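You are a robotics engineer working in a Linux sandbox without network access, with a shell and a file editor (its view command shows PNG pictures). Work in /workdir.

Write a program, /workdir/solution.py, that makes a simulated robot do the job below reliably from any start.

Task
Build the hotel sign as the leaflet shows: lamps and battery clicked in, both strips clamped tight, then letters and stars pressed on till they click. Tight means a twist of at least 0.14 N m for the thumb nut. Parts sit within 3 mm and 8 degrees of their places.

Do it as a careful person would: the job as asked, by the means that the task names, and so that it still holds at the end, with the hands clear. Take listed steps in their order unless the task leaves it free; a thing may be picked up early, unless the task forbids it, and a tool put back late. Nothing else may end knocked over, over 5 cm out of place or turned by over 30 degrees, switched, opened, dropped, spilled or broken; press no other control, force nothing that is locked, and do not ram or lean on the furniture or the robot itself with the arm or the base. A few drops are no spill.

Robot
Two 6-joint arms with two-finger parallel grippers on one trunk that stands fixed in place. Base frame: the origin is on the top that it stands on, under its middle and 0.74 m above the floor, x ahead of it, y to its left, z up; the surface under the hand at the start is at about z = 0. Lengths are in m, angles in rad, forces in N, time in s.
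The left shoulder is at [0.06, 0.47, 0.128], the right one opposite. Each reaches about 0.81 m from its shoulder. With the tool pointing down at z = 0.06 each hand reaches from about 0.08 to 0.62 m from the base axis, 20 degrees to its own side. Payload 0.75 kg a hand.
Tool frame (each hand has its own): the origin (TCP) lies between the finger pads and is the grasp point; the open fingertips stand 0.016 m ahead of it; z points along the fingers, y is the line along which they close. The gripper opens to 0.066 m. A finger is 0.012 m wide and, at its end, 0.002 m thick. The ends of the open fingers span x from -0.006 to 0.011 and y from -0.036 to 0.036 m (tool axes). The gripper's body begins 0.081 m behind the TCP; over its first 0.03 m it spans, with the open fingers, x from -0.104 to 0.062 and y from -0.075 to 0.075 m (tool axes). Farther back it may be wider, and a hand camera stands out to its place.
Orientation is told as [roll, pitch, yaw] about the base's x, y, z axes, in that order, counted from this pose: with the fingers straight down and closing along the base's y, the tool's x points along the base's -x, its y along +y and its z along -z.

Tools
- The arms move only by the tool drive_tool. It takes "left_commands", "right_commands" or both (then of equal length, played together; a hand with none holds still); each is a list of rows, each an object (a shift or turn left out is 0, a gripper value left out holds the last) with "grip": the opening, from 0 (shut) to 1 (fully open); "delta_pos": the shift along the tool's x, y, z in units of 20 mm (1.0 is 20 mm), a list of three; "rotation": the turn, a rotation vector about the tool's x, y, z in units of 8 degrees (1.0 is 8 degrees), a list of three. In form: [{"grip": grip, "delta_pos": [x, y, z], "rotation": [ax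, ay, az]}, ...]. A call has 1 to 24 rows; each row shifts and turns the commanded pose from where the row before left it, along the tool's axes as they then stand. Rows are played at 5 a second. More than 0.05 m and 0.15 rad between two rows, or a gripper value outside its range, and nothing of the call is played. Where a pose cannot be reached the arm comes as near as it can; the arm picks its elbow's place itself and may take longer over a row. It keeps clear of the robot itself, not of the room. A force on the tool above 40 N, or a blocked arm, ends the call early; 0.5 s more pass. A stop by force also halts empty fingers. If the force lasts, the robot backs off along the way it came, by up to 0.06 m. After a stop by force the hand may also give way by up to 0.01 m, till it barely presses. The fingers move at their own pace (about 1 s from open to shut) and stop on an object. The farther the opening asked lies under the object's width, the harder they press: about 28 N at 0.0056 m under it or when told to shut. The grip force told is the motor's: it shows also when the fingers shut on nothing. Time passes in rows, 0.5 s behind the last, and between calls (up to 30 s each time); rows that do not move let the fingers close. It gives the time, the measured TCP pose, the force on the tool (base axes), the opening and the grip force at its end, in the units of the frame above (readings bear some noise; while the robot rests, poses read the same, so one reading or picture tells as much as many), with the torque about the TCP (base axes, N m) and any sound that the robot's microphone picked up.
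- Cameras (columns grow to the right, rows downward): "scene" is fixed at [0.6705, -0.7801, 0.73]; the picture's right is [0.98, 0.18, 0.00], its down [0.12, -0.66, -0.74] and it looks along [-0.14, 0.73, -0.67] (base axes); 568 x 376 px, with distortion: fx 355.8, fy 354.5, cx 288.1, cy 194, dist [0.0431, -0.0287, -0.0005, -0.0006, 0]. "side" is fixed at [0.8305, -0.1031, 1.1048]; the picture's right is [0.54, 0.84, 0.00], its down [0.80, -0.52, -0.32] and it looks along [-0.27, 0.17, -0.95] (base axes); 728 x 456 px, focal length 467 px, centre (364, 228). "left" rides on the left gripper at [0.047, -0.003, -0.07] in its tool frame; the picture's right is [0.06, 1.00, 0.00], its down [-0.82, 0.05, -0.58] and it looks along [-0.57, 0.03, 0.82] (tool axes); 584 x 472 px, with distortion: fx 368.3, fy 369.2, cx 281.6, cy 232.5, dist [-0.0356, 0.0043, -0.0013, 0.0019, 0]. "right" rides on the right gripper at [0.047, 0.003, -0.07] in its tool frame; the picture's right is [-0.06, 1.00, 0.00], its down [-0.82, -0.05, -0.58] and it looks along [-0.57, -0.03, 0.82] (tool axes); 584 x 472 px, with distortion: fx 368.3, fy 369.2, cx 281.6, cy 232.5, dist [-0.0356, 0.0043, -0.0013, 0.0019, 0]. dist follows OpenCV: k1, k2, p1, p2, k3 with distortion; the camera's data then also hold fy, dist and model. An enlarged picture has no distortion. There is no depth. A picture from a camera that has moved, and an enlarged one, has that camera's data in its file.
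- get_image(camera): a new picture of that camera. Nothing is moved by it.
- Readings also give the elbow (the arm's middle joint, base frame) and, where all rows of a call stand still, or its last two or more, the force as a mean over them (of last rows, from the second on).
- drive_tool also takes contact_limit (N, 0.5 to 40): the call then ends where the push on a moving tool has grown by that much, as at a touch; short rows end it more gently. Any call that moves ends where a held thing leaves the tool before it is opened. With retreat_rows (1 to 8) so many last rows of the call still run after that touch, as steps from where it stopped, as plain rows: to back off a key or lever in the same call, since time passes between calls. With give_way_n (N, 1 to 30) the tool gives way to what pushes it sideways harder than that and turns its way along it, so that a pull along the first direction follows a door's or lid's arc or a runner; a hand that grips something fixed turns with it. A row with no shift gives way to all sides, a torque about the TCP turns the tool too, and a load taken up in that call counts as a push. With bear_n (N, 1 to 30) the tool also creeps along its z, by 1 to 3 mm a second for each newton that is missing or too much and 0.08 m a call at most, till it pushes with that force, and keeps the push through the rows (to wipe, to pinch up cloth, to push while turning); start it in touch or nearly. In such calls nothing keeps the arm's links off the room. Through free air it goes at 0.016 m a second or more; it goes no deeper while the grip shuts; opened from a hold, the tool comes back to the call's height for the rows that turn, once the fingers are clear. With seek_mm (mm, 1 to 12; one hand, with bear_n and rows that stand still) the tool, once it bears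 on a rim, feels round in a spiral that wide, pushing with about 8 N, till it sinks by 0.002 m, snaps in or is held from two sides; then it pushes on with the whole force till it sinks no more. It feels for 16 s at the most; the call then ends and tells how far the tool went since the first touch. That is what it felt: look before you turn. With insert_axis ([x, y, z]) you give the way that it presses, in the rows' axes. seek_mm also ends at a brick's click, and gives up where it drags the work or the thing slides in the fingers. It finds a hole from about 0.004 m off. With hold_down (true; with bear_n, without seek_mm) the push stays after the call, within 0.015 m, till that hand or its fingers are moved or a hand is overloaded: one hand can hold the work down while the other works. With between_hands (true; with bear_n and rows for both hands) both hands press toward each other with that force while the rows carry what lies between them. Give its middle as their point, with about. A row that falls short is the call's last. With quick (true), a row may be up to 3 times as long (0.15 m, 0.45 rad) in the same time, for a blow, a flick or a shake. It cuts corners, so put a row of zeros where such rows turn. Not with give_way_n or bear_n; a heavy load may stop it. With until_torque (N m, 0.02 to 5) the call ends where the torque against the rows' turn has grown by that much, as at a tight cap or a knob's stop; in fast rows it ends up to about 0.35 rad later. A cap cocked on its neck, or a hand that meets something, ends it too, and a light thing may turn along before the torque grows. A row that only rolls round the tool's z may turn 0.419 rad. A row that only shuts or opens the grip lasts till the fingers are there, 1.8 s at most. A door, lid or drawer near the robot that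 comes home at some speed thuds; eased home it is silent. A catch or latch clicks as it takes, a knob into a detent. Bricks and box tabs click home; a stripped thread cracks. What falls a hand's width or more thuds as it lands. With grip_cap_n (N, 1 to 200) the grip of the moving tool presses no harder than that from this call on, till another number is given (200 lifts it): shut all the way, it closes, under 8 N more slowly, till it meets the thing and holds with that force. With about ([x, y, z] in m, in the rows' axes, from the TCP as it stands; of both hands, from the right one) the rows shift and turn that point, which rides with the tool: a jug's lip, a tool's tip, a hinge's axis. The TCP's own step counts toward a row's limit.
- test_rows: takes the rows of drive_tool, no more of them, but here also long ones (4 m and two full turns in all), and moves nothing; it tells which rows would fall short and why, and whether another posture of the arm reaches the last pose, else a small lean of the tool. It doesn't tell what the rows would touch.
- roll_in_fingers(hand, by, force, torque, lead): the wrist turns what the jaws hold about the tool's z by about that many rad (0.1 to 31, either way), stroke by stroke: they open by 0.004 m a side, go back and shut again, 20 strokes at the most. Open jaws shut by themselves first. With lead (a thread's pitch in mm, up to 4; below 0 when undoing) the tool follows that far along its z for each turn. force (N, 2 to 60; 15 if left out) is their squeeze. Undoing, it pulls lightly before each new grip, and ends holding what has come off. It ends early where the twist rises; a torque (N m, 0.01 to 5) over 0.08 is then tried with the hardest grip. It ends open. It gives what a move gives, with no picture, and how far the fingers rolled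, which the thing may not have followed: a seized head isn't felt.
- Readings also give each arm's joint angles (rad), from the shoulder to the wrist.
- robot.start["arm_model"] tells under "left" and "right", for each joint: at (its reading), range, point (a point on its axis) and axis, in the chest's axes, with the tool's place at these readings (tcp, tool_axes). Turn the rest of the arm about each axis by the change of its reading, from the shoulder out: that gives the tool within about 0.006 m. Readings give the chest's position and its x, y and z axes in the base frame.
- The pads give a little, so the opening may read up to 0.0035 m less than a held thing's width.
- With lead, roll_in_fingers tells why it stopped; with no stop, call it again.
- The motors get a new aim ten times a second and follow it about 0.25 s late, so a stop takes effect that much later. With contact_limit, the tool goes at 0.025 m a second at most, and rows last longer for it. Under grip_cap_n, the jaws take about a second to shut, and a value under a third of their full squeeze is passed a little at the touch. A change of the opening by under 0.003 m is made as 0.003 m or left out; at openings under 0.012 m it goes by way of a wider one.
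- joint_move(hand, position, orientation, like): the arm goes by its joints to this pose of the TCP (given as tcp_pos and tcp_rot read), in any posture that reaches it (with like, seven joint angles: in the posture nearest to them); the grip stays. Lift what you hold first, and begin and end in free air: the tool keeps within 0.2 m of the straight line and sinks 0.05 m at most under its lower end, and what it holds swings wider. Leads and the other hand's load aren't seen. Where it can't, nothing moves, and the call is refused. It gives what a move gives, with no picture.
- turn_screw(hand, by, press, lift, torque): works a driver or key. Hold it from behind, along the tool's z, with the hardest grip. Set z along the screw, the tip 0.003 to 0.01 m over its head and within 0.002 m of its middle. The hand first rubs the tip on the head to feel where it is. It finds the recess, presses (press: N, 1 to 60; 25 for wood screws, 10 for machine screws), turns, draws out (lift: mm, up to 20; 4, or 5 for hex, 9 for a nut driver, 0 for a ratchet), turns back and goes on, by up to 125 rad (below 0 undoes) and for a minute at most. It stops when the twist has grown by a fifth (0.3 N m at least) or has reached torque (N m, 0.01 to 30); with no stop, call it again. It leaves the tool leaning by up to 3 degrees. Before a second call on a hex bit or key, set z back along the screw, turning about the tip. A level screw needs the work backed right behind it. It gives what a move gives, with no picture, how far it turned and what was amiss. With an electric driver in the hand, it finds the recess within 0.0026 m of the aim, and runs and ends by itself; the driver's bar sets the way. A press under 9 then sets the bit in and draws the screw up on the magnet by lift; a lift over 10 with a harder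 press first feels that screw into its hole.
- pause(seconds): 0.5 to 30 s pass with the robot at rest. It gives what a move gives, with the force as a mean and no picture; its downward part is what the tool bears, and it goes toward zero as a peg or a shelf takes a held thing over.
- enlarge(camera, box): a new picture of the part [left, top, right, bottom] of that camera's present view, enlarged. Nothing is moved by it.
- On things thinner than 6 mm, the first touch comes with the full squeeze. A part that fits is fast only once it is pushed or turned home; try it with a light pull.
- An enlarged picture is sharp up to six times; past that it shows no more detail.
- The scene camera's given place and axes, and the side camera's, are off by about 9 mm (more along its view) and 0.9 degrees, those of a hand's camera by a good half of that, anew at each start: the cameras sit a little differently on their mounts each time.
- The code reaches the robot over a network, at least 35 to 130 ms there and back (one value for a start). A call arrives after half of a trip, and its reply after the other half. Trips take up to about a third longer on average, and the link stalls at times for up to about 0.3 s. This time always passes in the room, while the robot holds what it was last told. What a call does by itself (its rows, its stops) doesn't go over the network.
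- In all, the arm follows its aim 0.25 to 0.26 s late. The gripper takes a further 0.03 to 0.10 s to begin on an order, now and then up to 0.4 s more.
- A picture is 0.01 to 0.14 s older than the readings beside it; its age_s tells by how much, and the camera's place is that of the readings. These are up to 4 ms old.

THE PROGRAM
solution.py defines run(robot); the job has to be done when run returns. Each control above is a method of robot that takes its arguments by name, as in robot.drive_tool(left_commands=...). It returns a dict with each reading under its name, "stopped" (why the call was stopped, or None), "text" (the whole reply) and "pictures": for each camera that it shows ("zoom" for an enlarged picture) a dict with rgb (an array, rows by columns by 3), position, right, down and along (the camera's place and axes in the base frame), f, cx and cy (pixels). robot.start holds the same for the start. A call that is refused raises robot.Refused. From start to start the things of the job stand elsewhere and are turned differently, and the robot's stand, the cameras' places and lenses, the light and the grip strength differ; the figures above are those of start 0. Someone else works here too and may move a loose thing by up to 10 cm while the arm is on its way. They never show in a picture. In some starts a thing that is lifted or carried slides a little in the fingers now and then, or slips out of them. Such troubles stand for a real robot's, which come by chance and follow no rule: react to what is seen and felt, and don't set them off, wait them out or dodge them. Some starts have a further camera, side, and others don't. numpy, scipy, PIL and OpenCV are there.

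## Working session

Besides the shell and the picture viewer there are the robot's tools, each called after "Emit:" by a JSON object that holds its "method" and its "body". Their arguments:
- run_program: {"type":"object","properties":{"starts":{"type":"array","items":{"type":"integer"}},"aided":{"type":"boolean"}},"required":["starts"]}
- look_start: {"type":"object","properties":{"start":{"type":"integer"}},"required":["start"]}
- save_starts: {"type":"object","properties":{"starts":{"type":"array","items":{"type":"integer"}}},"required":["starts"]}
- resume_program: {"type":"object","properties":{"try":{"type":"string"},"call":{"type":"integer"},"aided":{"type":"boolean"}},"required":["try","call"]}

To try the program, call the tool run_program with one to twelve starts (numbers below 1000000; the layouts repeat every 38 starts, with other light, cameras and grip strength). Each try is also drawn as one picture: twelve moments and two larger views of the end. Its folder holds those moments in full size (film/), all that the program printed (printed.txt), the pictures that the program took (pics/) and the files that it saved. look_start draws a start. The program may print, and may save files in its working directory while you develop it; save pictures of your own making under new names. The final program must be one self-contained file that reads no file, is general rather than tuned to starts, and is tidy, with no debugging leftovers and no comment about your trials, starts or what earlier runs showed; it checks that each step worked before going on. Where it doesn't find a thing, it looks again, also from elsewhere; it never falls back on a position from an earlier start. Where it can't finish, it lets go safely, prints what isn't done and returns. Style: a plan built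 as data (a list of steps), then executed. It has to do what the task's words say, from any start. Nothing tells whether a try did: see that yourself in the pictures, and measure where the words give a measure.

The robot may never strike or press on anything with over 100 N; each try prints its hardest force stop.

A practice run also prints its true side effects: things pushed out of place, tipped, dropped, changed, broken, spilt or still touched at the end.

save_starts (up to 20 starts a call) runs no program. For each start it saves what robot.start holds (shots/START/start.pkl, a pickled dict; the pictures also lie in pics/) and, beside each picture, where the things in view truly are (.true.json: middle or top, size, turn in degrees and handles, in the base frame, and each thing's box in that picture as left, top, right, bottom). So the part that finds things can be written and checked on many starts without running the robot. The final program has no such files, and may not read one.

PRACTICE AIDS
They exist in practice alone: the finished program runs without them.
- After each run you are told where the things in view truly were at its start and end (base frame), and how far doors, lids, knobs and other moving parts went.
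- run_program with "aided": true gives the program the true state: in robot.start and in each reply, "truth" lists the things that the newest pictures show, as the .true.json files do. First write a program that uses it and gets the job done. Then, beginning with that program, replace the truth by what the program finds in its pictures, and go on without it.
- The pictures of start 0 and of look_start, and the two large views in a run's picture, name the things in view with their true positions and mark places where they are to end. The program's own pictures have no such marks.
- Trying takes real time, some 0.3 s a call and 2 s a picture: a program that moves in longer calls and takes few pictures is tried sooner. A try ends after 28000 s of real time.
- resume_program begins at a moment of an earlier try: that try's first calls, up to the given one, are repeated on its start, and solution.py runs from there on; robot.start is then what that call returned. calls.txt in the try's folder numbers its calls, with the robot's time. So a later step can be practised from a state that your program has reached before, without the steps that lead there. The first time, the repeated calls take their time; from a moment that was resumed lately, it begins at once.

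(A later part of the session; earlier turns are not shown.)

```bash
cd /workdir && sed -n 790,935p runs/029_start22/log.txt | sed 's/ lag .*Mz/ Mz/' | cut -c1-200
```

```text
  sight 0.74 rel [ 0.6  1.5 14.2 -0.1 -0.   0. ] K [ 2.8 -0.  18.1] case 0.76 [ 471.2 -169.    -0.   139.9    0. ] v247
     r sink #760 t 985.5 tip [ 564.2 -200.7   33. ] dq [-1 20 -2  3  2 -2] Mz 0.0 w 33.1 32.7  
  sight 0.69 rel [-0.1 -0.3  2.2 -1.1  0.6  0.1] K [ 2.8 -0.1 18. ] case 0.74 [ 471.4 -168.7    0.4  140.     0. ] v248
     r bear #762 t 987.4 tip [ 564.7 -200.9   31. ] dq [ 0  2  0 -2 -2  2] Mz -0.02 w 33.1 33.4  
     r bear #763 t 989.0 tip [ 564.8 -200.4   30.5] dq [ 1  0  2 -1 -4  2] Mz -0.03 w 33.1 33.3  [('heard', 'snap')]
     r bear #764 t 990.7 tip [ 565.  -200.8   30.7] dq [ 0 -2  3 -2 -3  0] Mz -0.02 w 33.1 33.0  
     r grip #765 t 991.8 tip [ 564.7 -200.5   30.1] dq [ 0  0  2  2 -2  0] Mz -0.01 w 49.1 0.0  
     r glide #766 t 992.9 tip [ 562.9 -202.    72. ] dq [  0 -38 -72  -4 112   7] Mz 0.01 w 49.1 0.0  
  KEPT H [-92. -35.  27. 180.   0.] v249
STEP 18 press on the O call 766 t 992.9 cpu 119 MB 265
  route O [683 113  -1 136  11] ('left', 'lean', -40, 'open', 62, 'tip', [-2, 0, 8], 'elbow 0.41')
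     r jump #768 t 998.8 tip [ 371.3 -448.7  219.9] dq [ -397  -862   756   -52   223 -2954] Mz -0.05 w 49.1 0.0  
     l jump #769 t 1000.5 tip [642.8 155.6  90.9] dq [-354  846 -639 -326 -842  281] Mz -0.05 w 49.1 0.0  
     l grip #770 t 1001.5 tip [644.7 153.4  90.9] dq [ -2   4  -2  -4 -14   0] Mz -0.05 w 65.9 0.0  
  thing 0.94 [682.4 111.    1.7 134.3  11.8] change [-0.9  1.9  2.3  0.4 -0.4 -1.4] v250
     l glide #772 t 1002.8 tip [680.2 111.9  26.3] dq [ -30  379 -523   44  180  -77] Mz 0.02 w 65.9 0.0  
  thing 0.93 [683.1 110.3   5.3 134.2  11.6] change [-0.4  0.5  3.7 -0.1  0.2 -0.1] v251
     l glide #774 t 1004.3 tip [683.8 108.6   7.5] dq [  0  24  26 -27 -70  37] Mz -0.12 w 62.0 0.0  
     l inch #775 t 1005.2 tip [684.9 109.8  12.6] dq [  0  -3 -12  14  13  -7] Mz 0.06 w 62.0 0.0  
     l inch #776 t 1006.2 tip [687.1 108.9  14.4] dq [  0   0   0  -3 -14   4] Mz -0.03 w 62.0 0.1  
     l grip #777 t 1007.8 tip [687.3 107.6  15.7] dq [ 0 -2  3 -9 -6 10] Mz 0.01 w 39.0 33.2  
     l glide #778 t 1009.2 tip [673.3 121.5  70.3] dq [  11 -169  145    0   34    2] Mz -0.08 w 39.0 32.7  
  load 0.71 K [15.4 -1.8 17.6] v252
  onward inf False tip [-4.  -0.6 11. ] firm [inf]
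!!! TROUBLE in fetch the O lies badly in the fingers v253
  onward inf False tip [-4.  -0.6 11. ] firm [inf]
     l jump #780 t 1010.7 tip [661.  129.4  70.4] dq [   0 -172  398 -169 -355  131] Mz -0.11 w 39.0 32.4  
     l glide #781 t 1012.1 tip [685.5 109.5  16.5] dq [ -14  199 -190    7  -26  -14] Mz -0.09 w 39.4 33.2  
     l inch #782 t 1013.0 tip [686.8 108.5  24. ] dq [  0  -1 -26  23  28 -28] Mz 0.08 w 39.4 32.8  
     l glide #783 t 1014.2 tip [688.1 107.6  16.1] dq [  0   7  29 -60 -56  70] Mz -0.09 w 39.4 32.5  
     l grip #784 t 1015.2 tip [687.6 108.7   8.4] dq [ 0 10  2  4 -5 -9] Mz -0.12 w 55.4 0.2  
     l glide #785 t 1016.5 tip [667.5 126.3  74.4] dq [  12 -201  157   31   47  -26] Mz -0.08 w 55.4 0.2  
     l jump #786 t 1018.6 tip [372.1 448.6 220. ] dq [ 379 -923  634  473 1086 -374] Mz -0.03 w 55.4 0.1  
     r jump #787 t 1020.0 tip [ 419.6 -214.5  138.8] dq [ 556  513 -396  -16  -38   70] Mz -0.01 w 49.1 0.1  
     r grip #788 t 1020.9 tip [ 420.1 -213.5  139.1] dq [ 2  2 -4 -2  0  2] Mz 0.05 w 65.9 0.0  
   case 0.86 [ 470.4 -168.8   -0.   140.1    0.1] err [-1.3 -0.2 -0.3  4.8 -0.1  2.4] v254
     r jump #790 t 1022.9 tip [ 373.  -448.5  220.6] dq [-555 -512  398    5   31  -75] Mz -0.01 w 65.9 0.1  
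     l jump #791 t 1024.7 tip [575.  169.2 131.6] dq [-458  878 -969    2 -170 -241] Mz -0.05 w 55.4 0.0  
     l grip #792 t 1025.9 tip [575.8 168.7 131. ] dq [ 0  4 -5  0  0 -1] Mz -0.04 w 65.9 0.1  
  shots v255
  route O [682 111   0 134   0] ('left', 'lean', 40, 'open', 55, 'tip', [-2, 0, 8], 'elbow 0.50')
     l jump #794 t 1029.1 tip [663.3 128.7  98.3] dq [   86    69   146  -323  -607 -2617] Mz -0.11 w 65.9 0.1  
  thing 0.96 [683.8 110.2   2.5 138.3  11.5] change [-1.9 -0.5  2.5  8.2 -8.   4. ] v256
  route O [684 110   3 138  11] ('left', 'lean', -40, 'open', 62, 'tip', [-2, 0, 8], 'elbow 0.40')
     l jump #797 t 1035.7 tip [642.8 147.9  69.5] dq [  -4  -61  173   38  -84 3056] Mz -0.05 w 65.9 0.1  
  thing 0.94 [684.1 110.6   2.8 138.6  11.3] change [ 0.1 -0.4  0.3 -0.5 -0.3  0.4] v257
     l glide #799 t 1037.3 tip [683.4 111.1  24.8] dq [ -33  341 -508   93  157 -115] Mz 0.02 w 65.9 0.1  
  thing 0.92 [683.8 110.9   2.4 139.   10.9] change [ 0.4 -0.1 -0.4 -0.4  0.1  0.4] v258
     l glide #801 t 1038.5 tip [686.7 108.8   7.3] dq [ -1   7  58 -16 -94  19] Mz -0.2 w 62.0 0.2  
     l grip #802 t 1040.2 tip [682.7 101.8   8.4] dq [-13  -2   0   9   0 -15] Mz 0.02 w 39.8 32.8  
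     l glide #803 t 1041.6 tip [665.1 116.1  75.1] dq [   7 -201  167    3   37   -4] Mz -0.03 w 39.8 32.7  
  load 0.75 K [ 8.6 -0.9 17.9] v259
  onward inf False tip [-1.2 -0.2  5.1] firm [inf]
!!! TROUBLE in fetch the O lies badly in the fingers v260
  onward inf False tip [-1.2 -0.2  5.1] firm [inf]
     l jump #805 t 1042.8 tip [661.4 127.8  66.2] dq [ 16 -37  98 -28 -51  47] Mz -0.04 w 39.8 32.6  
     l glide #806 t 1044.1 tip [685.  112.7  15.5] dq [  -5  208 -230    9   14  -14] Mz 0.0 w 39.8 33.2  
     l inch #807 t 1045.1 tip [686.6 110.4  18.3] dq [  0   2  -7 -10  -7   4] Mz 0.04 w 39.8 32.6  
     l glide #808 t 1046.6 tip [687.2 110.3   8.6] dq [ -2   7  21   3 -35   0] Mz -0.18 w 39.8 32.9  
     l grip #809 t 1047.6 tip [691.8 115.8   8.3] dq [  9   0   5   0 -14   0] Mz -0.11 w 55.4 0.0  
     l glide #810 t 1048.9 tip [675.7 130.6  78.1] dq [  10 -194  143    4   51    0] Mz -0.04 w 55.8 0.0  
     l jump #811 t 1051.0 tip [371.5 448.5 223.4] dq [  389 -1030   906   214   804  -117] Mz 0.0 w 55.8 0.0  
     r jump #812 t 1052.4 tip [ 418.9 -214.6  139.3] dq [ 552  510 -391   -8  -33   73] Mz 0.0 w 65.9 0.0  
   case 0.84 [ 470.4 -168.     0.2  140.1    0.1] err [-1.3 -0.2 -0.2  4.9 -0.1  2.4] v261
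     r jump #814 t 1054.4 tip [ 373.4 -448.6  219.8] dq [-552 -506  388    7   35  -71] Mz 0.0 w 65.9 0.0  
     l jump #815 t 1056.3 tip [575.7 170.1 136.7] dq [-457  880 -970    4 -169 -243] Mz -0.01 w 55.8 0.0  
     l grip #816 t 1057.2 tip [577.7 169.  137.1] dq [  0   7 -13   0   0  -1] Mz -0.03 w 65.9 0.0  
  shots v262
  route O [690 116   0 140   0] ('left', 'lean', 40, 'open', 55, 'tip', [-2, 0, 8], 'elbow 0.49')
     l jump #818 t 1060.6 tip [669.8 131.5 104.3] dq [   68    63   161  -222  -646 -2779] Mz -0.07 w 65.9 0.0  
  thing 0.95 [685.5 111.8   1.2 139.5  10.5] change [ 0.4  6.4  1.2  7.  -7.9 -0.4] v263
  route O [685 112   1 140  11] ('left', 'lean', -40, 'open', 62, 'tip', [-2, 0, 8], 'elbow 0.40')
     l jump #822 t 1068.0 tip [643.5 147.6  72. ] dq [   5  -59  178  -33  -64 3180] Mz -0.01 w 65.9 0.0  
  thing 0.94 [685.5 112.1   1.1 139.7  10.8] change [ 0.2 -0.3 -0.  -0.2 -0.5  0.2] v264
     l glide #824 t 1069.5 tip [685.3 111.8  32.2] dq [ -26  340 -520   73  174 -101] Mz 0.0 w 65.9 0.1  
  thing 0.94 [685.4 111.4   3.8 139.6  10.6] change [ 0.   1.   2.6 -0.1  0.2 -0.1] v265
     l glide #826 t 1070.7 tip [687.4 110.4   8.4] dq [  0  31  21 -12 -57  19] Mz -0.03 w 62.0 0.1  
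     l inch #827 t 1071.6 tip [690.4 109.1  21.3] dq [  0  -5 -26   4  14  -4] Mz 0.02 w 62.0 0.0  
     l inch #828 t 1072.6 tip [688.7 110.    9.1] dq [  0   5  27  -4 -23   6] Mz -0.02 w 62.0 0.0  
     l inch #829 t 1073.5 tip [687.7 109.3  10.9] dq [ 0 -1 -5 -5 10  1] Mz 0.08 w 62.0 0.1  
     l grip #830 t 1075.2 tip [689.4 108.9  18.7] dq [  0  -2 -19   5  13 -10] Mz -0.07 w 39.0 33.1  
     l glide #831 t 1076.6 tip [676.4 119.   80.1] dq [   5 -164  117    4   45   -2] Mz -0.05 w 39.0 33.6  
  load 0.69 K [12.4 -0.2 19.2] v266
  onward inf False tip [-1.3  0.3  9.1] firm [0.1]
!!! TROUBLE in fetch the O lies badly in the fingers v267
  onward inf False tip [-1.3  0.3  9.1] firm [0.1]
     l jump #833 t 1078.2 tip [660.6 131.9  75.3] dq [  37 -187  450 -327 -360  281] Mz -0.08 w 39.0 32.3  
     l glide #834 t 1079.5 tip [685.3 111.   19.3] dq [ -16  204 -193    7  -26  -15] Mz -0.09 w 39.0 33.0  
     l inch #835 t 1080.5 tip [688.4 110.8  26. ] dq [  0   0 -21  25  11 -23] Mz 0.1 w 39.0 32.9  
     l glide #836 t 1081.8 tip [687.9 110.   16. ] dq [  0  11  19 -46 -33  45] Mz -0.09 w 39.0 32.8  
     l grip #837 t 1082.8 tip [686.9 110.3  11.4] dq [  2   5   5 -22  -2  21] Mz -0.05 w 55.0 0.1  
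     l glide #838 t 1084.2 tip [667.3 127.2  80.2] dq [  11 -204  157   33   40  -28] Mz -0.11 w 55.0 0.0  
     l jump #839 t 1086.2 tip [372.1 449.5 222.2] dq [ 373 -918  630  518 1075 -349] Mz -0.02 w 55.0 0.1  
     r jump #840 t 1087.6 tip [ 430.2 -225.1  139.5] dq [ 532  511 -398  -32  -38 -197] Mz -0.07 w 65.9 0.1  
   case 0.85 [ 470.  -168.9    0.1  140.     0. ] err [-1.3 -0.1 -0.2  4.9 -0.1  2.4] v268
     r jump #842 t 1089.5 tip [ 373.1 -449.   220.6] dq [-532 -516  400   30   36  193] Mz 0.06 w 65.9 0.0  
     l jump #843 t 1091.4 tip [578.9 169.7 134.4] dq [-457  892 -993    2 -164 -239] Mz 0.02 w 55.0 0.0  
     l grip #844 t 1092.4 tip [580.1 169.  132.9] dq [  0   1   4   0 -10   0] Mz -0.02 w 65.9 0.0  
  shots v269
  route O [685 111   0 139   0] ('left', 'lean', 40, 'open', 55, 'tip', [-2, 0, 8], 'elbow 0.52')
     l jump #846 t 1095.8 tip [664.4 127.4 101.2] dq [   59    44   190  -232  -650 -2770] Mz -0.07 w 65.9 0.1  
  thing 0.96 [687.7 112.    1.3 141.   10. ] change [-2.  -2.6  1.3  6.7 -7.5  1.7] v270
  route O [688 112   1 141  10] ('left', 'lean', 39, 'open', 55, 'tip', [-3, 0, 10], 'elbow 0.33')
     l jump #848 t 1097.2 tip [670.1 129.9  98.3] dq [  28   68 -133  -68  124  -45] Mz -0.01 w 65.9 0.1  
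  thing 0.95 [686.5 111.8   1.1 141.   10.8] change [ 0.8  0.9 -0.4  0.4 -0.7  0.1] v271
     l glide #850 t 1098.5 tip [686.9 112.2  33. ] dq [ -12  250 -283   14   68  -40] Mz 0.05 w 65.9 0.2  
  thing 0.83 [687.2 111.7   2.4 141.1  11.1] change [-0.4 -0.2  1.4 -0.9 -1.   0.2] v272
     l grip #852 t 1099.7 tip [687.2 111.4  33.5] dq [  0   8 -17  -2   9  -2] Mz 0.09 w 55.0 0.1  
     l glide #853 t 1100.7 tip [688.4 111.9   6.8] dq [ -4  42  -2  17 -30  -5] Mz 0.12 w 55.0 0.1  
     l inch #854 t 1101.6 tip [691.8 110.8   7.3] dq [  0   7  -9   0 -15   1] Mz -0.04 w 55.0 0.0  
     l inch #855 t 1102.6 tip [691.3 109.5  14.1] dq [  0  -3 -15  -5  17  -5] Mz -0.07 w 55.0 0.1  
     l inch #856 t 1103.5 tip [690.  110.4   5.8] dq [ -1   0  24   2 -17   4] Mz 0.04 w 55.0 0.2  
     l grip #857 t 1105.2 tip [688.9 107.7   7.1] dq [-2 -2  2 -9 -2  5] Mz -0.08 w 39.4 33.2  
     l glide #858 t 1106.6 tip [674.  124.3  79.3] dq [  14 -229  213   -7    9   21] Mz -0.03 w 39.4 32.9  
  load 0.77 K [-0.4  0.1 17.5] v273
  onward 6.5 ([422, -128, 27, 80, 0], 'REST', 'lean', 46, 'elbow 0.43') tip [-1.6 -0.1  4.6] firm [0.1]
     l jump #860 t 1108.3 tip [429.8 -96.3  87.6] dq [-363  -14   57 -419  158  857] Mz 0.11 w 39.4 32.5  
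     l glide #862 t 1110.0 tip [ 418.5 -128.1   33.5] dq [ -51  150 -108  -15  -64    0] Mz -0.1 w 39.4 32.6  
     l inch #863 t 1111.0 tip [ 421.5 -129.5   45.5] dq [  0   0 -40  21  21 -26] Mz -0.12 w 39.4 32.5  
     l glide #864 t 1112.7 tip [ 422.3 -130.7   32.2] dq [  2   7  40 -37 -46  52] Mz -0.14 w 39.0 32.3  
     l grip #865 t 1113.7 tip [ 421.7 -130.7   30.6] dq [ 0  2  2 -4 -1  7] Mz -0.12 w 44.1 0.0  
     l glide #866 t 1114.8 tip [ 421.1 -121.1   74. ] dq [ 10 -92  35  21  49 -28] Mz 0.05 w 44.1 0.1  
  route O [ 422 -129   22   80    0] ('right', 'lean', 8, 'open', 41, 'tip', [0, 0, 6], 'elbow 1.01')
     l jump #867 t 1117.4 tip [372.1 448.8 220.1] dq [  772 -1126  1033   718   544  2201] Mz 0.04 w 44.1 0.2  
     r jump #868 t 1119.0 tip [ 427.9 -133.   109.4] dq [ 616  745 -672  108   14 1091] Mz 0.01 w 65.9 0.0  
  thing 0.87 [ 421.7 -127.9   26.2   80.3    0.5] change [ 1.2  0.5  4.2 -0.5 -0.   0.2] v274
     r glide #870 t 1120.2 tip [ 421.5 -128.1   57.7] dq [  16   30  122    0 -145    4] Mz 0.04 w 65.9 0.0  
  thing 0.83 [ 421.4 -127.7   26.6   80.1    0.1] change [ 0.1  0.4  0.5  0.6 -0.  -0.1] v275
     r grip #872 t 1121.5 tip [ 421.3 -128.4   56.2] dq [ 2  1  3 -5 -3  0] Mz -0.02 w 41.0 0.0  
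     r glide #873 t 1122.4 tip [ 420.4 -128.8   31.1] dq [ -2  26  41   7 -61  -6] Mz -0.03 w 41.0 0.1  
     r grip #874 t 1123.4 tip [ 420.3 -128.8   30.2] dq [-2  2  0  5  0 -3] Mz -0.02 w 33.1 32.9  
     r glide #875 t 1124.6 tip [ 421.  -129.9   73.1] dq [ -2 -40 -76  -3 115   7] Mz -0.02 w 33.1 32.4  
  load 0.82 K [ 1.9 -0.1 18.8] v276
  onward 0.1 ([527, -171, 27, -40, 0], 'SEAT', 'lean', 8, 'elbow 0.97') tip [0.1 1.6 3.6] firm [0.]
     r jump #877 t 1126.9 tip [ 521.3 -173.9   98. ] dq [-153  -10  -68  -60 -134 1941] Mz 0.03 w 33.1 32.8  
  sight 0.82 rel [-1.  -8.4 66.8 -1.1  0.1  0.3] K [ 1.8 -0.1 18.9] case 0.85 [ 469.3 -168.2    0.   140.2    0. ] v277
     r glide #879 t 1128.6 tip [ 527.1 -169.9   56.2] dq [   3   48   56    2 -114    7] Mz 0.01 w 33.1 33.2  
  sight 0.75 rel [-0.3 -0.6 25.5 -0.6  0.1 -0.1] K [ 1.8 -0.1 18.9] case 0.80 [ 469.3 -168.3    0.   140.1    0. ] v278
     r glide #881 t 1129.9 tip [ 526.7 -170.3   44.7] dq [  0   0  40   0 -50  -7] Mz 0.0 w 33.1 33.1  
  sight 0.71 rel [-0.5 -1.2 13.7 -0.5  0.   0.1] K [ 1.7 -0.1 18.9] case 0.78 [ 469.3 -168.4    0.1  140.2    0. ] v279
     r inch #883 t 1131.4 tip [ 527.1 -169.1   44.1] dq [ 0  0  2  4 -7 -2] Mz -0.01 w 33.1 32.8  
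  sight 0.71 rel [-0.8 -0.1 13.   0.   0.2  0.1] K [ 1.8 -0.2 18.9] case 0.79 [ 469.2 -168.2    0.1  140.2    0.1] v280
     r inch #885 t 1132.9 tip [ 528.8 -169.5   43.9] dq [ 0  0  0 -6 -6  0] Mz 0.02 w 33.1 33.0  
  sight 0.74 rel [ 0.8  0.3 13.1 -0.  -0.1  0.1] K [ 1.7 -0.1 18.9] case 0.77 [ 469.4 -168.1   -0.   140.2    0.1] v281
     r inch #887 t 1134.4 tip [ 528.9 -169.5   43.9] dq [ 0  0  0  0 -1  7] Mz 0.0 w 33.1 32.8  
  sight 0.70 rel [ 0.8  1.  13.4  0.1 -0.1 -0.3] K [ 1.7 -0.1 19. ] case 0.78 [ 469.2 -168.4   -0.   140.2    0. ] v282
```

```bash
cd /workdir && grep -E " #(77[2-7]|78[1-3]|82[4-9]|830|83[456]|85[0-7]|86[2-4]) " runs/029_start22/log.txt | cut -c1-170; echo; sed -n 440,475p runs/029_start18/log.txt | cut -c1-190
```

```text
     l glide #772 t 1002.8 tip [680.2 111.9  26.3] dq [ -30  379 -523   44  180  -77] lag [ -1  12 -59   3  15  -8] F [-16.6   8.4  -0.9] Mz 0.02 w 65.9 0.0  
     l glide #774 t 1004.3 tip [683.8 108.6   7.5] dq [  0  24  26 -27 -70  37] lag [ -1   9 -23   7  10 -11] F [2.  0.4 5.6] Mz -0.12 w 62.0 0.0  
     l inch #775 t 1005.2 tip [684.9 109.8  12.6] dq [  0  -3 -12  14  13  -7] lag [  0 -20 -24   1   1  -4] F [-12.6   5.3  -2.2] Mz 0.06 w 62.0 0.0  
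     l inch #776 t 1006.2 tip [687.1 108.9  14.4] dq [  0   0   0  -3 -14   4] lag [  0 -23 -24  -6   2   2] F [-1.7  1.6 -1.5] Mz -0.03 w 62.0 0.1  
     l grip #777 t 1007.8 tip [687.3 107.6  15.7] dq [ 0 -2  3 -9 -6 10] lag [  0 -21 -27   3   8  -8] F [-0.2 -0.1  0.5] Mz 0.01 w 39.0 33.2  
     l glide #781 t 1012.1 tip [685.5 109.5  16.5] dq [ -14  199 -190    7  -26  -14] lag [ -2  -4  -3  -8 -12   8] F [-13.2   6.3   5.6] Mz -0.09 w 39.4 33.2  
     l inch #782 t 1013.0 tip [686.8 108.5  24. ] dq [  0  -1 -26  23  28 -28] lag [  0 -26 -25   9   6 -10] F [-10.5   3.9  -1. ] Mz 0.08 w 39.4 32.8  
     l glide #783 t 1014.2 tip [688.1 107.6  16.1] dq [  0   7  29 -60 -56  70] lag [ 0  5  1  3 -7 -5] F [-0.5 -0.5  7.3] Mz -0.09 w 39.4 32.5  
     l glide #824 t 1069.5 tip [685.3 111.8  32.2] dq [ -26  340 -520   73  174 -101] lag [ -1   1 -36  -1   7   0] F [-16.1   7.5  -0.6] Mz 0.0 w 65.9 0.1  
     l glide #826 t 1070.7 tip [687.4 110.4   8.4] dq [  0  31  21 -12 -57  19] lag [  0 -12  13  -5 -18   6] F [0.3 0.4 2.9] Mz -0.03 w 62.0 0.1  
     l inch #827 t 1071.6 tip [690.4 109.1  21.3] dq [  0  -5 -26   4  14  -4] lag [  0 -32  11  -8 -13   9] F [-13.6   6.2  -1.1] Mz 0.02 w 62.0 0.0  
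     l inch #828 t 1072.6 tip [688.7 110.    9.1] dq [  0   5  27  -4 -23   6] lag [  0 -42   9  -7  -6   7] F [12.9 -5.3  0.4] Mz -0.02 w 62.0 0.0  
     l inch #829 t 1073.5 tip [687.7 109.3  10.9] dq [ 0 -1 -5 -5 10  1] lag [  0 -36 -12  -1   4  -5] F [-7.8  4.1 -2.2] Mz 0.08 w 62.0 0.1  
     l grip #830 t 1075.2 tip [689.4 108.9  18.7] dq [  0  -2 -19   5  13 -10] lag [  0 -34   7  -6  -9   5] F [ 0.6 -0.  -0.1] Mz -0.07 w 39.0 33.1  
     l glide #834 t 1079.5 tip [685.3 111.   19.3] dq [ -16  204 -193    7  -26  -15] lag [ -1 -10  -5  -7  -8   2] F [-7.6  3.3  2.5] Mz -0.09 w 39.0 33.0  
     l inch #835 t 1080.5 tip [688.4 110.8  26. ] dq [  0   0 -21  25  11 -23] lag [  0 -36  -7 -14  -5  12] F [-6.9  3.2 -1.7] Mz 0.1 w 39.0 32.9  
     l glide #836 t 1081.8 tip [687.9 110.   16. ] dq [  0  11  19 -46 -33  45] lag [  3  -2   3 -12  -9   9] F [ 1.1 -0.2  5.6] Mz -0.09 w 39.0 32.8  
     l glide #850 t 1098.5 tip [686.9 112.2  33. ] dq [ -12  250 -283   14   68  -40] lag [ -2  22 -77   7  33 -21] F [-16.9   8.4  -0.7] Mz 0.05 w 65.9 0.2  
     l grip #852 t 1099.7 tip [687.2 111.4  33.5] dq [  0   8 -17  -2   9  -2] lag [ -2  14 -60   9  24 -19] F [-16.9   7.8   0.3] Mz 0.09 w 55.0 0.1  
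     l glide #853 t 1100.7 tip [688.4 111.9   6.8] dq [ -4  42  -2  17 -30  -5] lag [ -4  22 -70  10  32 -13] F [-18.    7.8   2.1] Mz 0.12 w 55.0 0.1  
     l inch #854 t 1101.6 tip [691.8 110.8   7.3] dq [  0   7  -9   0 -15   1] lag [  0 -36 -34  -5  13   2] F [17.2 -8.1 -1.1] Mz -0.04 w 55.0 0.0  
     l inch #855 t 1102.6 tip [691.3 109.5  14.1] dq [  0  -3 -15  -5  17  -5] lag [  0 -26 -23  -2   9  -3] F [12.8 -6.6 -0.2] Mz -0.07 w 55.0 0.1  
     l inch #856 t 1103.5 tip [690.  110.4   5.8] dq [ -1   0  24   2 -17   4] lag [  1 -29 -22  -3  11   1] F [ 2.9 -0.9 -0.8] Mz 0.04 w 55.0 0.2  
     l grip #857 t 1105.2 tip [688.9 107.7   7.1] dq [-2 -2  2 -9 -2  5] lag [  3 -27 -24   6  13  -4] F [10.8 -5.3  1.2] Mz -0.08 w 39.4 33.2  
     l glide #862 t 1110.0 tip [ 418.5 -128.1   33.5] dq [ -51  150 -108  -15  -64    0] lag [ 0 -9 -1 -8 -7  9] F [-3.5  4.9  2.3] Mz -0.1 w 39.4 32.6  
     l inch #863 t 1111.0 tip [ 421.5 -129.5   45.5] dq [  0   0 -40  21  21 -26] lag [  0 -29  -5  -7   0   5] F [ 6.3 -6.7  0. ] Mz -0.12 w 39.4 32.5  
     l glide #864 t 1112.7 tip [ 422.3 -130.7   32.2] dq [  2   7  40 -37 -46  52] lag [ 2 -7 17 -5 -5  8] F [ 3.8 -1.7  7.8] Mz -0.14 w 39.0 32.3  

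STEP 11 lay on a clamp bar call 435 t 479.3 cpu 76 MB 246
  route bar [ 492 -225   14   69   12] ('right', 'lean', -8, 'open', 35, 'tip', [0, 0, -2], 'elbow 1.02')
     l jump #436 t 482.1 tip [373.4 449.6 220.6] dq [ 880 -521    5 -890  848 1714] lag [  4 -30   1  -5  10   8] F [ 9.1 -1.3  2.4] Mz 0.03 w 65.9 0.0  
     r jump #437 t 483.7 tip [ 491.1 -221.4   93.3] dq [ 489  757 -645  -96  -14 1171] lag [  3  -4 -16  -2  -4   7] F [-8.8 -6.8 -1.6] Mz -0.04 w 34.8 0.1  
     r grip #438 t 484.9 tip [ 493.7 -220.    93.4] dq [  0   7 -13  -1   0   2] lag [  3 -11  -3  -1  -4   5] F [-7.6 -5.4 -1.2] Mz 0.01 w 65.9 0.1  
  thing 0.94 [ 496.3 -223.4   13.9   69.2   10.9] change [ 2.7 -3.4  0.  -1.  -3.8 -0.4] v142
     r glide #440 t 486.2 tip [ 494.5 -223.1   35.9] dq [ -16    0  192   21 -241   -7] lag [-4 -8 -3  2  0 -3] F [2.  3.3 2.5] Mz 0.0 w 65.9 0.1  
  thing 0.96 [ 495.7 -221.3   14.5   70.    10.9] change [ 1.6  1.2  0.9  0.9 -9.9 -0.1] v143
     r grip #442 t 487.6 tip [ 494.4 -224.2   35.3] dq [-3  0  2  3  0 -2] lag [-1 -8 -5 -1  0 -1] F [-0.2 -0.1  1.5] Mz -0.04 w 34.8 0.0  
     r glide #443 t 488.5 tip [ 494.4 -222.9   11.6] dq [  3  28  33  -3 -64  11] lag [ 3 -4  0 -3 -7  3] F [2.4 0.8 3.8] Mz -0.03 w 34.8 0.0  
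     r grip #444 t 489.6 tip [ 494.4 -221.6   10. ] dq [ 2  2  2  0 -7  1] lag [ 1 -6 -2 -3  0  2] F [1.8 1.5 4.9] Mz -0.02 w 19.2 32.1  
     r glide #445 t 491.0 tip [ 492.5 -220.4   71.9] dq [   2  -63 -103    8  172  -14] lag [  5 -43 -22  -3   9   2] F [ 0.7 -0.3 -5.2] Mz -0.02 w 19.2 30.7  
  load 0.82 K [ 3.   0.5 11.4] v144
  onward inf False tip [-1.   1.5 -3.8] firm [inf]
!!! TROUBLE in fetch the bar lies badly in the fingers v145
  onward inf False tip [-1.   1.5 -3.8] firm [inf]
     r glide #447 t 493.4 tip [ 492.4 -220.1   15.6] dq [   1   61   87   -3 -143   11] lag [ 4 -9  7 -1 -8  2] F [2.  1.1 2. ] Mz -0.03 w 19.2 30.9  
     r grip #448 t 494.4 tip [ 491.8 -219.8   15.1] dq [ 2  0  2 -2 -1  2] lag [ 2 -9  5  1 -7  0] F [1.6 0.6 2.6] Mz -0.01 w 35.2 0.1  
     r glide #449 t 495.7 tip [ 491.4 -217.3   72.7] dq [   4  -49 -112    4  167  -11] lag [  2 -49  -9   1   2   0] F [ 0.  -1.4 -4.9] Mz 0.02 w 35.2 0.0  
     r jump #450 t 496.9 tip [383.3 -70.4 105.3] dq [ 349  -47  -31   34  -26 -536] lag [  4 -46 -14   1  -1  -3] F [ 1.7  1.2 -3.5] Mz -0.01 w 35.2 0.0  
     r grip #451 t 498.2 tip [383.1 -69.  107. ] dq [ 2 -2 -2  0 -2 -3] lag [  2 -44 -12   1   1   0] F [ 3.1  3.3 -2.3] Mz -0.03 w 65.9 0.0  
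   case 0.85 [452.8 -27.3  -0.  -93.8   0.1] err [-1.1 -0.5  0.6  3.  -0.2  0.7] v146
     r jump #453 t 499.9 tip [ 416.7 -217.2  138.6] dq [-292 -255  302   28   16  218] lag [ -2 -42   5   0   3   6] F [6.9 6.4 0.2] Mz 0.03 w 65.9 0.0  
  find {'bar': 1} bar 0.95/1.16 [ 493 -218   14   68   12]
  shots v147
     r jump #455 t 502.6 tip [ 458.6 -211.3  121. ] dq [ -94  227 -289  116  167  169] lag [ -4  -2 -19   6   7  -1] F [-10.4  -5.1  -3.2] Mz 0.03 w 65.9 0.0  
  confirm bar True 0.96 [ 490.9 -218.9   14.3   68.3   11.3] v148
  route bar [ 491 -219   14   68   11] ('right', 'lean', -5, 'open', 35, 'tip', [0, 0, -2], 'elbow 1.24')
     r jump #457 t 504.0 tip [ 487.6 -221.1   81.2] dq [  -2  -40  191 -103 -322  112] lag [  1 -45   7  -2 -12   3] F [10.6  6.8 -0.2] Mz 0.0 w 65.9 0.1  
  thing 0.98 [ 492.1 -218.8   15.1   68.1   11.3] change [ 0.6 -1.2  0.5  0.  -0.3 -0.2] v149
     r glide #459 t 505.1 tip [ 491.  -219.1   41.2] dq [   0   42   69    1 -128    2] lag [ -3  -7   4   4 -12   2] F [1.  1.6 4.4] Mz 0.02 w 65.9 0.1  
  thing 0.98 [ 491.5 -219.    14.5   68.    10.9] change [-0.4  0.6 -0.4  0.2  0.5 -0.1] v150
     r grip #461 t 506.5 tip [ 491.  -218.9   39.1] dq [ -2   0   8   6 -12   0] lag [-1 -7 -4 -2  0  2] F [1.8 1.1 2.9] Mz -0.02 w 35.2 0.0  
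     r glide #462 t 507.4 tip [ 490.1 -219.2   13.1] dq [  4  35  32  -9 -61   8] lag [ 0 -1 -6  1 -1 -2] F [1.7 1.1 2.8] Mz -0.04 w 35.2 0.0  
     r inch #463 t 508.4 tip [ 490.9 -218.8   11.9] dq [ 0  2  1  0 -7  0] lag [  0 -27  -7  -2  -2  -2] F [ 6.6  3.6 -0.4] Mz -0.01 w 35.2 0.0  
     r grip #464 t 509.6 tip [ 491.1 -219.1   11.9] dq [ 0  0  0 -2  0  0] lag [  0 -27  -7   0  -2  -2] F [ 0.7  0.6 -0.2] Mz 0.0 w 18.9 30.8  
```

```bash
cd /workdir && S() { awk "/^STEP $2 /,/^STEP $(($2+1)) /" runs/029_start$1/log.txt | sed 's/ dq .*F \[/ F [/; s/ case .*\]//; s/ Mz [^ ]*//' | cut -c1-160; }; sed -n 488,501p runs/029_start22/log.txt | cut -c1-200; S 11 9 | grep -v "^     . \(jump\|grip\)" | head -90
```

```text
  KEPT bar [131.    0.3  27.    0.4   0. ] v151
STEP 12 put on a thumb nut call 451 t 465.3 cpu 76 MB 242
  route nut [ 629 -384    9   12    0] ('right', 'lean', -8, 'open', 37, 'tip', [0, 0, 5], 'elbow 0.78')
     r jump #452 t 467.9 tip [ 621.5 -381.5   96.5] dq [-719  165 -354  -57   49  477] lag [ -3  -9 -11   0  -1   5] F [-15.5  -3.6  -3. ] Mz 0.07 w 65.9 0.1  
  thing 0.93 [ 626.9 -381.4    8.6   13.3    0.8] change [-1.   3.3 -0.6 -0.5 -0.6  1.2] v152
     r glide #454 t 468.9 tip [ 627.3 -382.7   40.1] dq [  -2   53   92   -7 -143    1] lag [ 0 -8  6 -3 -8 -5] F [3.4 0.7 2.6] Mz -0.05 w 65.9 0.1  
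  thing 0.87 [ 627.7 -382.5    8.4   14.     0.8] change [ 0.5 -1.3 -0.2 -0.3  0.2  0.7] v153
     r grip #456 t 470.2 tip [ 627.4 -382.7   38.4] dq [ 0  1  4  0 -6 -3] lag [ 0 -9  2 -3 -2 -2] F [2.8 0.7 3.4] Mz -0.02 w 37.1 0.1  
     r glide #457 t 471.1 tip [ 628.4 -382.4   18.2] dq [  4  21  30 -12 -52   0] lag [ -1  -2  12   4 -18 -10] F [ 3.3  1.7 17.1] Mz -0.28 w 37.4 1.7  
     r inch #458 t 472.1 tip [ 629.  -382.6   19.4] dq [  0  -7  10  -2 -12   9] lag [  0 -19  13   1 -19  -7] F [ 6.8  1.8 11. ] Mz -0.22 w 37.4 1.4  
     r inch #459 t 473.0 tip [ 629.2 -383.2   18.5] dq [  0  -8  19  -4 -21   8] lag [  0 -18   8   5 -13  -7] F [ 8.5  1.9 10.8] Mz -0.15 w 37.1 0.5  
     r inch #460 t 474.0 tip [ 629.3 -382.8   18.5] dq [ 0 -2  4  2 -5  2] lag [  0 -24  18   6 -22  -2] F [ 7.6  1.4 11.1] Mz -0.15 w 37.4 1.4  
!!! TROUBLE in pick the fingers met something on their way down v154
     r grip #461 t 475.0 tip [ 630.9 -376.    19. ] dq [  7  -4   7  11 -20  -2] lag [ -7 -20  11  -5  -2   0] F [11.6  4.6  8.2] Mz -0.06 w 53.0 0.0  
STEP 9 lay on the star strip call 259 t 296.0 cpu 54 MB 247
  route star strip [ 530 -377   16 -180    0] ('right', 'lean', 28, 'open', 65, 'tip', [-2, 0, -1], 'elbow 1.76')
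  thing 0.96 [ 530.4 -374.5   18.   179.6    0.1] change [-0.4 -2.8  1.8 -0.4  0.3 -0.7] v088
     r glide #264 t 308.1 tip [ 531.5 -373.3   45.2] F [-7.7 -2.2  0.4] w 65.0 0.0  
  thing 0.93 [ 530.5 -374.9   17.9  179.6    0.5] change [-0.1  0.4 -0.1  0.5 -0.1  0. ] v089
     r glide #266 t 309.3 tip [ 534.7 -375.4   19. ] F [1.9 1.2 3.5] w 65.0 0.1  
     r inch #267 t 310.2 tip [ 532.  -375.7   16.2] F [ 6.   1.3 -0.6] w 65.0 0.1  
     r glide #269 t 313.5 tip [ 502.8 -374.8  114.8] F [ 5.   1.  -4.1] w 49.0 32.9  
  load 0.84 K [ 3.8 -0.1 13.7] v090
  onward 2.8 ([481, 50, 22, -94, 0], 'SEAT', 'lean', 28, 'elbow 0.39') tip [-1.   0.  -1.5] firm [0.]
  sight 0.81 rel [22.6 -0.3 79.3  0.2 -0.2  0.4] K [ 3.8 -0.  13.9] v091
     r glide #277 t 327.5 tip [481.   49.2  49.9] F [-10.6 -10.9  -0.4] w 49.0 32.9  
  sight 0.77 rel [ 1.2 -1.6 28.1  0.3 -0.8  0. ] K [ 3.7 -0.  14. ] v092
     r glide #279 t 328.9 tip [481.5  50.1  35.8] F [-3.5 -3.3  1.6] w 49.0 32.8  
  sight 0.78 rel [ 0.9 -0.6 14.8 -0.2 -0.5  0. ] K [ 3.7 -0.  14. ] v093
     r inch #281 t 330.3 tip [483.9  53.1  45.1] F [6.1 5.5 1.1] w 49.0 32.6  
  sight 0.78 rel [-2.4  2.  25.   0.5  0.3 -0.1] K [ 3.7 -0.  14. ] v094
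     r inch #283 t 331.7 tip [481.9  51.5  41.2] F [-13.2 -13.5  -0.8] w 49.0 32.7  
  sight 0.77 rel [-0.8 -0.  20.7  0.  -0.3  0.2] K [ 3.7 -0.  14. ] v095
     r inch #285 t 333.1 tip [481.9  49.   34.2] F [7.2 6.3 1. ] w 49.0 32.6  
  sight 0.78 rel [ 1.7 -0.3 13.5 -0.2 -0.9 -0.2] K [ 3.7 -0.  14. ] v096
     r inch #287 t 334.6 tip [483.5  53.   52.5] F [-0.1 -0.5  0.8] w 49.0 32.6  
  sight 0.78 rel [-2.3  1.6 31.2  0.7 -0.1  0.3] K [ 3.7 -0.  14.1] v097
     r inch #289 t 336.0 tip [483.1  52.1  42.3] F [-12.6 -13.7  -2.1] w 49.0 32.6  
  sight 0.77 rel [-1.7  0.4 22.   0.2 -0.6  0.2] K [ 3.7 -0.  14. ] v098
     r inch #291 t 337.4 tip [478.5  47.4  32.9] F [-10.6 -10.7  -1.8] w 49.0 32.7  
  sight 0.79 rel [ 3.7 -3.1 13.  -0.5 -1.  -0.2] K [ 3.8  0.  13.8] v099
     r sink #293 t 339.0 tip [479.1  47.2  33.3] F [ 5.1  3.9 11.7] w 49.0 32.7  
  sight 0.77 rel [ 3.7 -3.1 12.5 -0.4 -0.6 -0.2] K [ 3.9  0.  13.7] v100
  sight 0.78 rel [ 3.7 -2.4 12.6 -0.3 -0.5 -0.2] K [ 4.   0.  13.6] v101
     r sink #296 t 341.0 tip [479.5  46.4  33.8] F [12.8 12.8 -0.8] w 49.0 32.4  
  sight 0.78 rel [ 4.6 -2.2 13.5 -0.2 -0.7 -0.2] K [ 3.9 -0.  13.7] v102
     r inch #298 t 342.5 tip [482.9  51.6  42.8] F [-6.7 -6.4 -0.9] w 49.0 32.7  
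  sight 0.78 rel [-1.1  1.1 23.3  0.8  0.8  0.1] K [ 3.8 -0.  13.8] v103
     r inch #300 t 343.9 tip [481.1  51.9  47.3] F [-13.  -12.   -1.6] w 49.0 32.7  
  sight 0.79 rel [-0.8 -0.9 25.8 -0.   0.5  0.3] K [ 3.8 -0.  13.8] v104
     r inch #302 t 345.3 tip [482.7  50.3  38.7] F [2.6 2.8 1.7] w 49.0 33.3  
  sight 0.78 rel [ 0.2  1.  18.5  0.5  0.2 -0.1] K [ 3.8 -0.  13.8] v105
     r inch #304 t 346.7 tip [481.5  49.8  32.8] F [9.3 7.8 0.8] w 49.0 33.1  
  sight 0.78 rel [ 0.8 -0.1 12.5  0.1 -0.  -0. ] K [ 3.8 -0.  13.8] v106
     r inch #306 t 348.2 tip [481.3  49.8  33.5] F [10.5  9.5 -0.4] w 49.0 32.6  
  sight 0.79 rel [ 1.1 -0.5 13.3  0.1 -0.   0. ] K [ 3.8 -0.  13.8] v107
     r inch #308 t 349.6 tip [481.8  51.3  38.2] F [-7.6 -7.4 -2.3] w 49.0 32.5  
  sight 0.78 rel [-0.5 -0.4 17.5  0.3  0.4  0.1] K [ 3.8 -0.  13.8] v108
     r sink #310 t 351.2 tip [481.6  51.8  32.4] F [-12.6 -13.3   0. ] w 49.0 32.9  
  sight 0.78 rel [-1.  -0.6 11.4 -0.1 -0.5  0.2] K [ 3.8  0.  13.7] v109
  sight 0.78 rel [-0.9 -0.4 11.2 -0.1 -0.5  0.2] K [ 3.8  0.  13.7] v110
     r sink #313 t 353.2 tip [481.9  51.4  33.3] F [-6.  -6.4 -3.3] w 49.0 32.8  
  sight 0.78 rel [-1.2 -0.4 13.6 -0.1 -0.7  0.2] K [ 3.9  0.  13.7] v111
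     r inch #315 t 354.6 tip [482.6  49.9  33.5] F [-7.3 -6.5 -2.5] w 49.0 32.3  
  sight 0.77 rel [ 0.5  0.2 12.8 -0.  -1.9 -0. ] K [ 3.9  0.  13.6] v112
     r inch #317 t 356.1 tip [482.6  52.3  50.3] F [-8.5 -8.1 -1.9] w 49.0 32.6  
  sight 0.77 rel [-1.5  1.5 30.4  0.5 -1.5  0.2] K [ 3.8 -0.  13.7] v113
     r inch #319 t 357.5 tip [483.4  50.4  43.2] F [-2.8 -1.2 -0.1] w 49.0 32.8  
  sight 0.77 rel [-0.2  0.7 22.8  0.3 -1.7  0.1] K [ 3.9  0.  13.7] v114
     r sink #321 t 359.1 tip [480.9  50.3  26.4] F [5.3 6.2 7.3] w 49.0 32.7  
  sight 0.78 rel [-0.  -1.6  5.8 -0.4 -3.4 -0.2] K [ 3.9  0.  13.5] v115
  sight 0.77 rel [-0.  -1.4  6.  -0.3 -3.5 -0.3] K [ 3.9  0.  13.5] v116
     r sink #324 t 361.4 tip [481.4  50.8  52.1] F [ 4.5  3.5 -3.9] w 49.0 32.4  
  sight 0.76 rel [-0.6 -0.3 32.2  0.4 -3.  -0.2] K [ 3.9 -0.  13.6] v117
     r glide #326 t 362.7 tip [481.6  46.6  42.9] F [15.8 15.8 -1.8] w 49.0 32.8  
  sight 0.77 rel [ 3.9  0.5 22.5  0.1 -1.  -0.1] K [ 3.9  0.  13.6] v118
     r glide #328 t 363.9 tip [480.2  50.2  40.9] F [2.2 1.6 3.8] w 49.0 32.7  
  sight 0.76 rel [ 0.3 -1.2 20.7  0.4 -0.1  0. ] K [ 3.9  0.  13.6] v119
     r inch #330 t 365.3 tip [483.6  50.2  40.3] F [-5.1 -3.6 -2.3] w 49.0 33.3  
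  sight 0.76 rel [-0.1  1.5 20.5  1.4 -0.1 -0.1] K [ 3.9 -0.  13.6] v120
     r sink #332 t 366.9 tip [483.7  50.2  31.6] F [1.5 1.5 3.4] w 49.0 33.1  
  sight 0.77 rel [-0.2  1.7 11.6  1.1 -0.1 -0.3] K [ 3.9 -0.  13.6] v121
  sight 0.77 rel [-0.3  1.5 11.4  1.1 -0.1 -0.2] K [ 3.9 -0.  13.6] v122
     r sink #335 t 369.1 tip [483.7  51.4  36.6] F [ 0.7  1.9 -4.9] w 49.0 32.8  
  sight 0.77 rel [-1.4  1.7 16.1  1.4 -0.1  0.2] K [ 3.9 -0.  13.6] v123
     r inch #337 t 370.5 tip [482.3  50.9  41.5] F [-4.  -4.4 -1.3] w 49.0 33.0  
  sight 0.76 rel [-0.7  0.3 21.2  0.7 -0.1 -0.1] K [ 3.9 -0.  13.6] v124
     r inch #339 t 371.9 tip [480.6  49.6  40.7] F [0.8 1.2 0. ] w 49.0 32.0  
  sight 0.76 rel [ 0.8 -1.5 20.4  0.4 -0.7  0.2] K [ 3.9  0.  13.6] v125
     r inch #341 t 373.4 tip [481.   50.4  41.1] F [0.6 0.5 0.1] w 49.0 32.9  
  sight 0.76 rel [ 0.3 -1.1 20.5  0.5 -0.5  0.1] K [ 3.9  0.  13.6] v126
     r inch #343 t 374.8 tip [481.   50.3  40.9] F [ 0.3  0.7 -0.6] w 49.0 32.9  
  sight 0.76 rel [ 0.2 -1.1 20.3  0.5 -0.5  0.1] K [ 3.9  0.  13.6] v127
     r inch #345 t 376.2 tip [481.2  50.4  40.8] F [4.4 4.2 1.4] w 49.0 33.2  
  sight 0.76 rel [ 0.1 -1.1 20.3  0.6 -0.4  0.1] K [ 3.9  0.  13.6] v128
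     r inch #347 t 377.6 tip [480.9  50.1  39.9] F [3.7 2.7 0.7] w 49.0 32.9  
  sight 0.76 rel [ 0.1 -1.1 20.1  0.6 -0.4  0.1] K [ 3.9  0.  13.6] v129
     r sink #349 t 379.2 tip [480.8  50.6  33. ] F [ -8.  -10.    4.6] w 49.0 32.8  
  sight 0.76 rel [-0.3 -1.4 12.4  0.  -0.6  0.1] K [ 3.9  0.  13.5] v130
  sight 0.76 rel [-0.3 -1.4 12.5  0.  -0.7  0.1] K [ 3.9  0.  13.5] v131
     r sink #352 t 381.3 tip [480.6  50.1  31. ] F [-1.3 -3.5 -4. ] w 49.0 32.9  
  sight 0.76 rel [ 0.7 -1.1 10.7  0.1  0.1  0.4] K [ 4.   0.  13.5] v132
     r inch #354 t 382.7 tip [482.5  52.1  37.8] F [-10.   -9.5  -2.9] w 49.0 32.7  
  sight 0.77 rel [-1.4  0.6 17.6  0.5  0.6  0.2] K [ 4.   0.  13.5] v133
```

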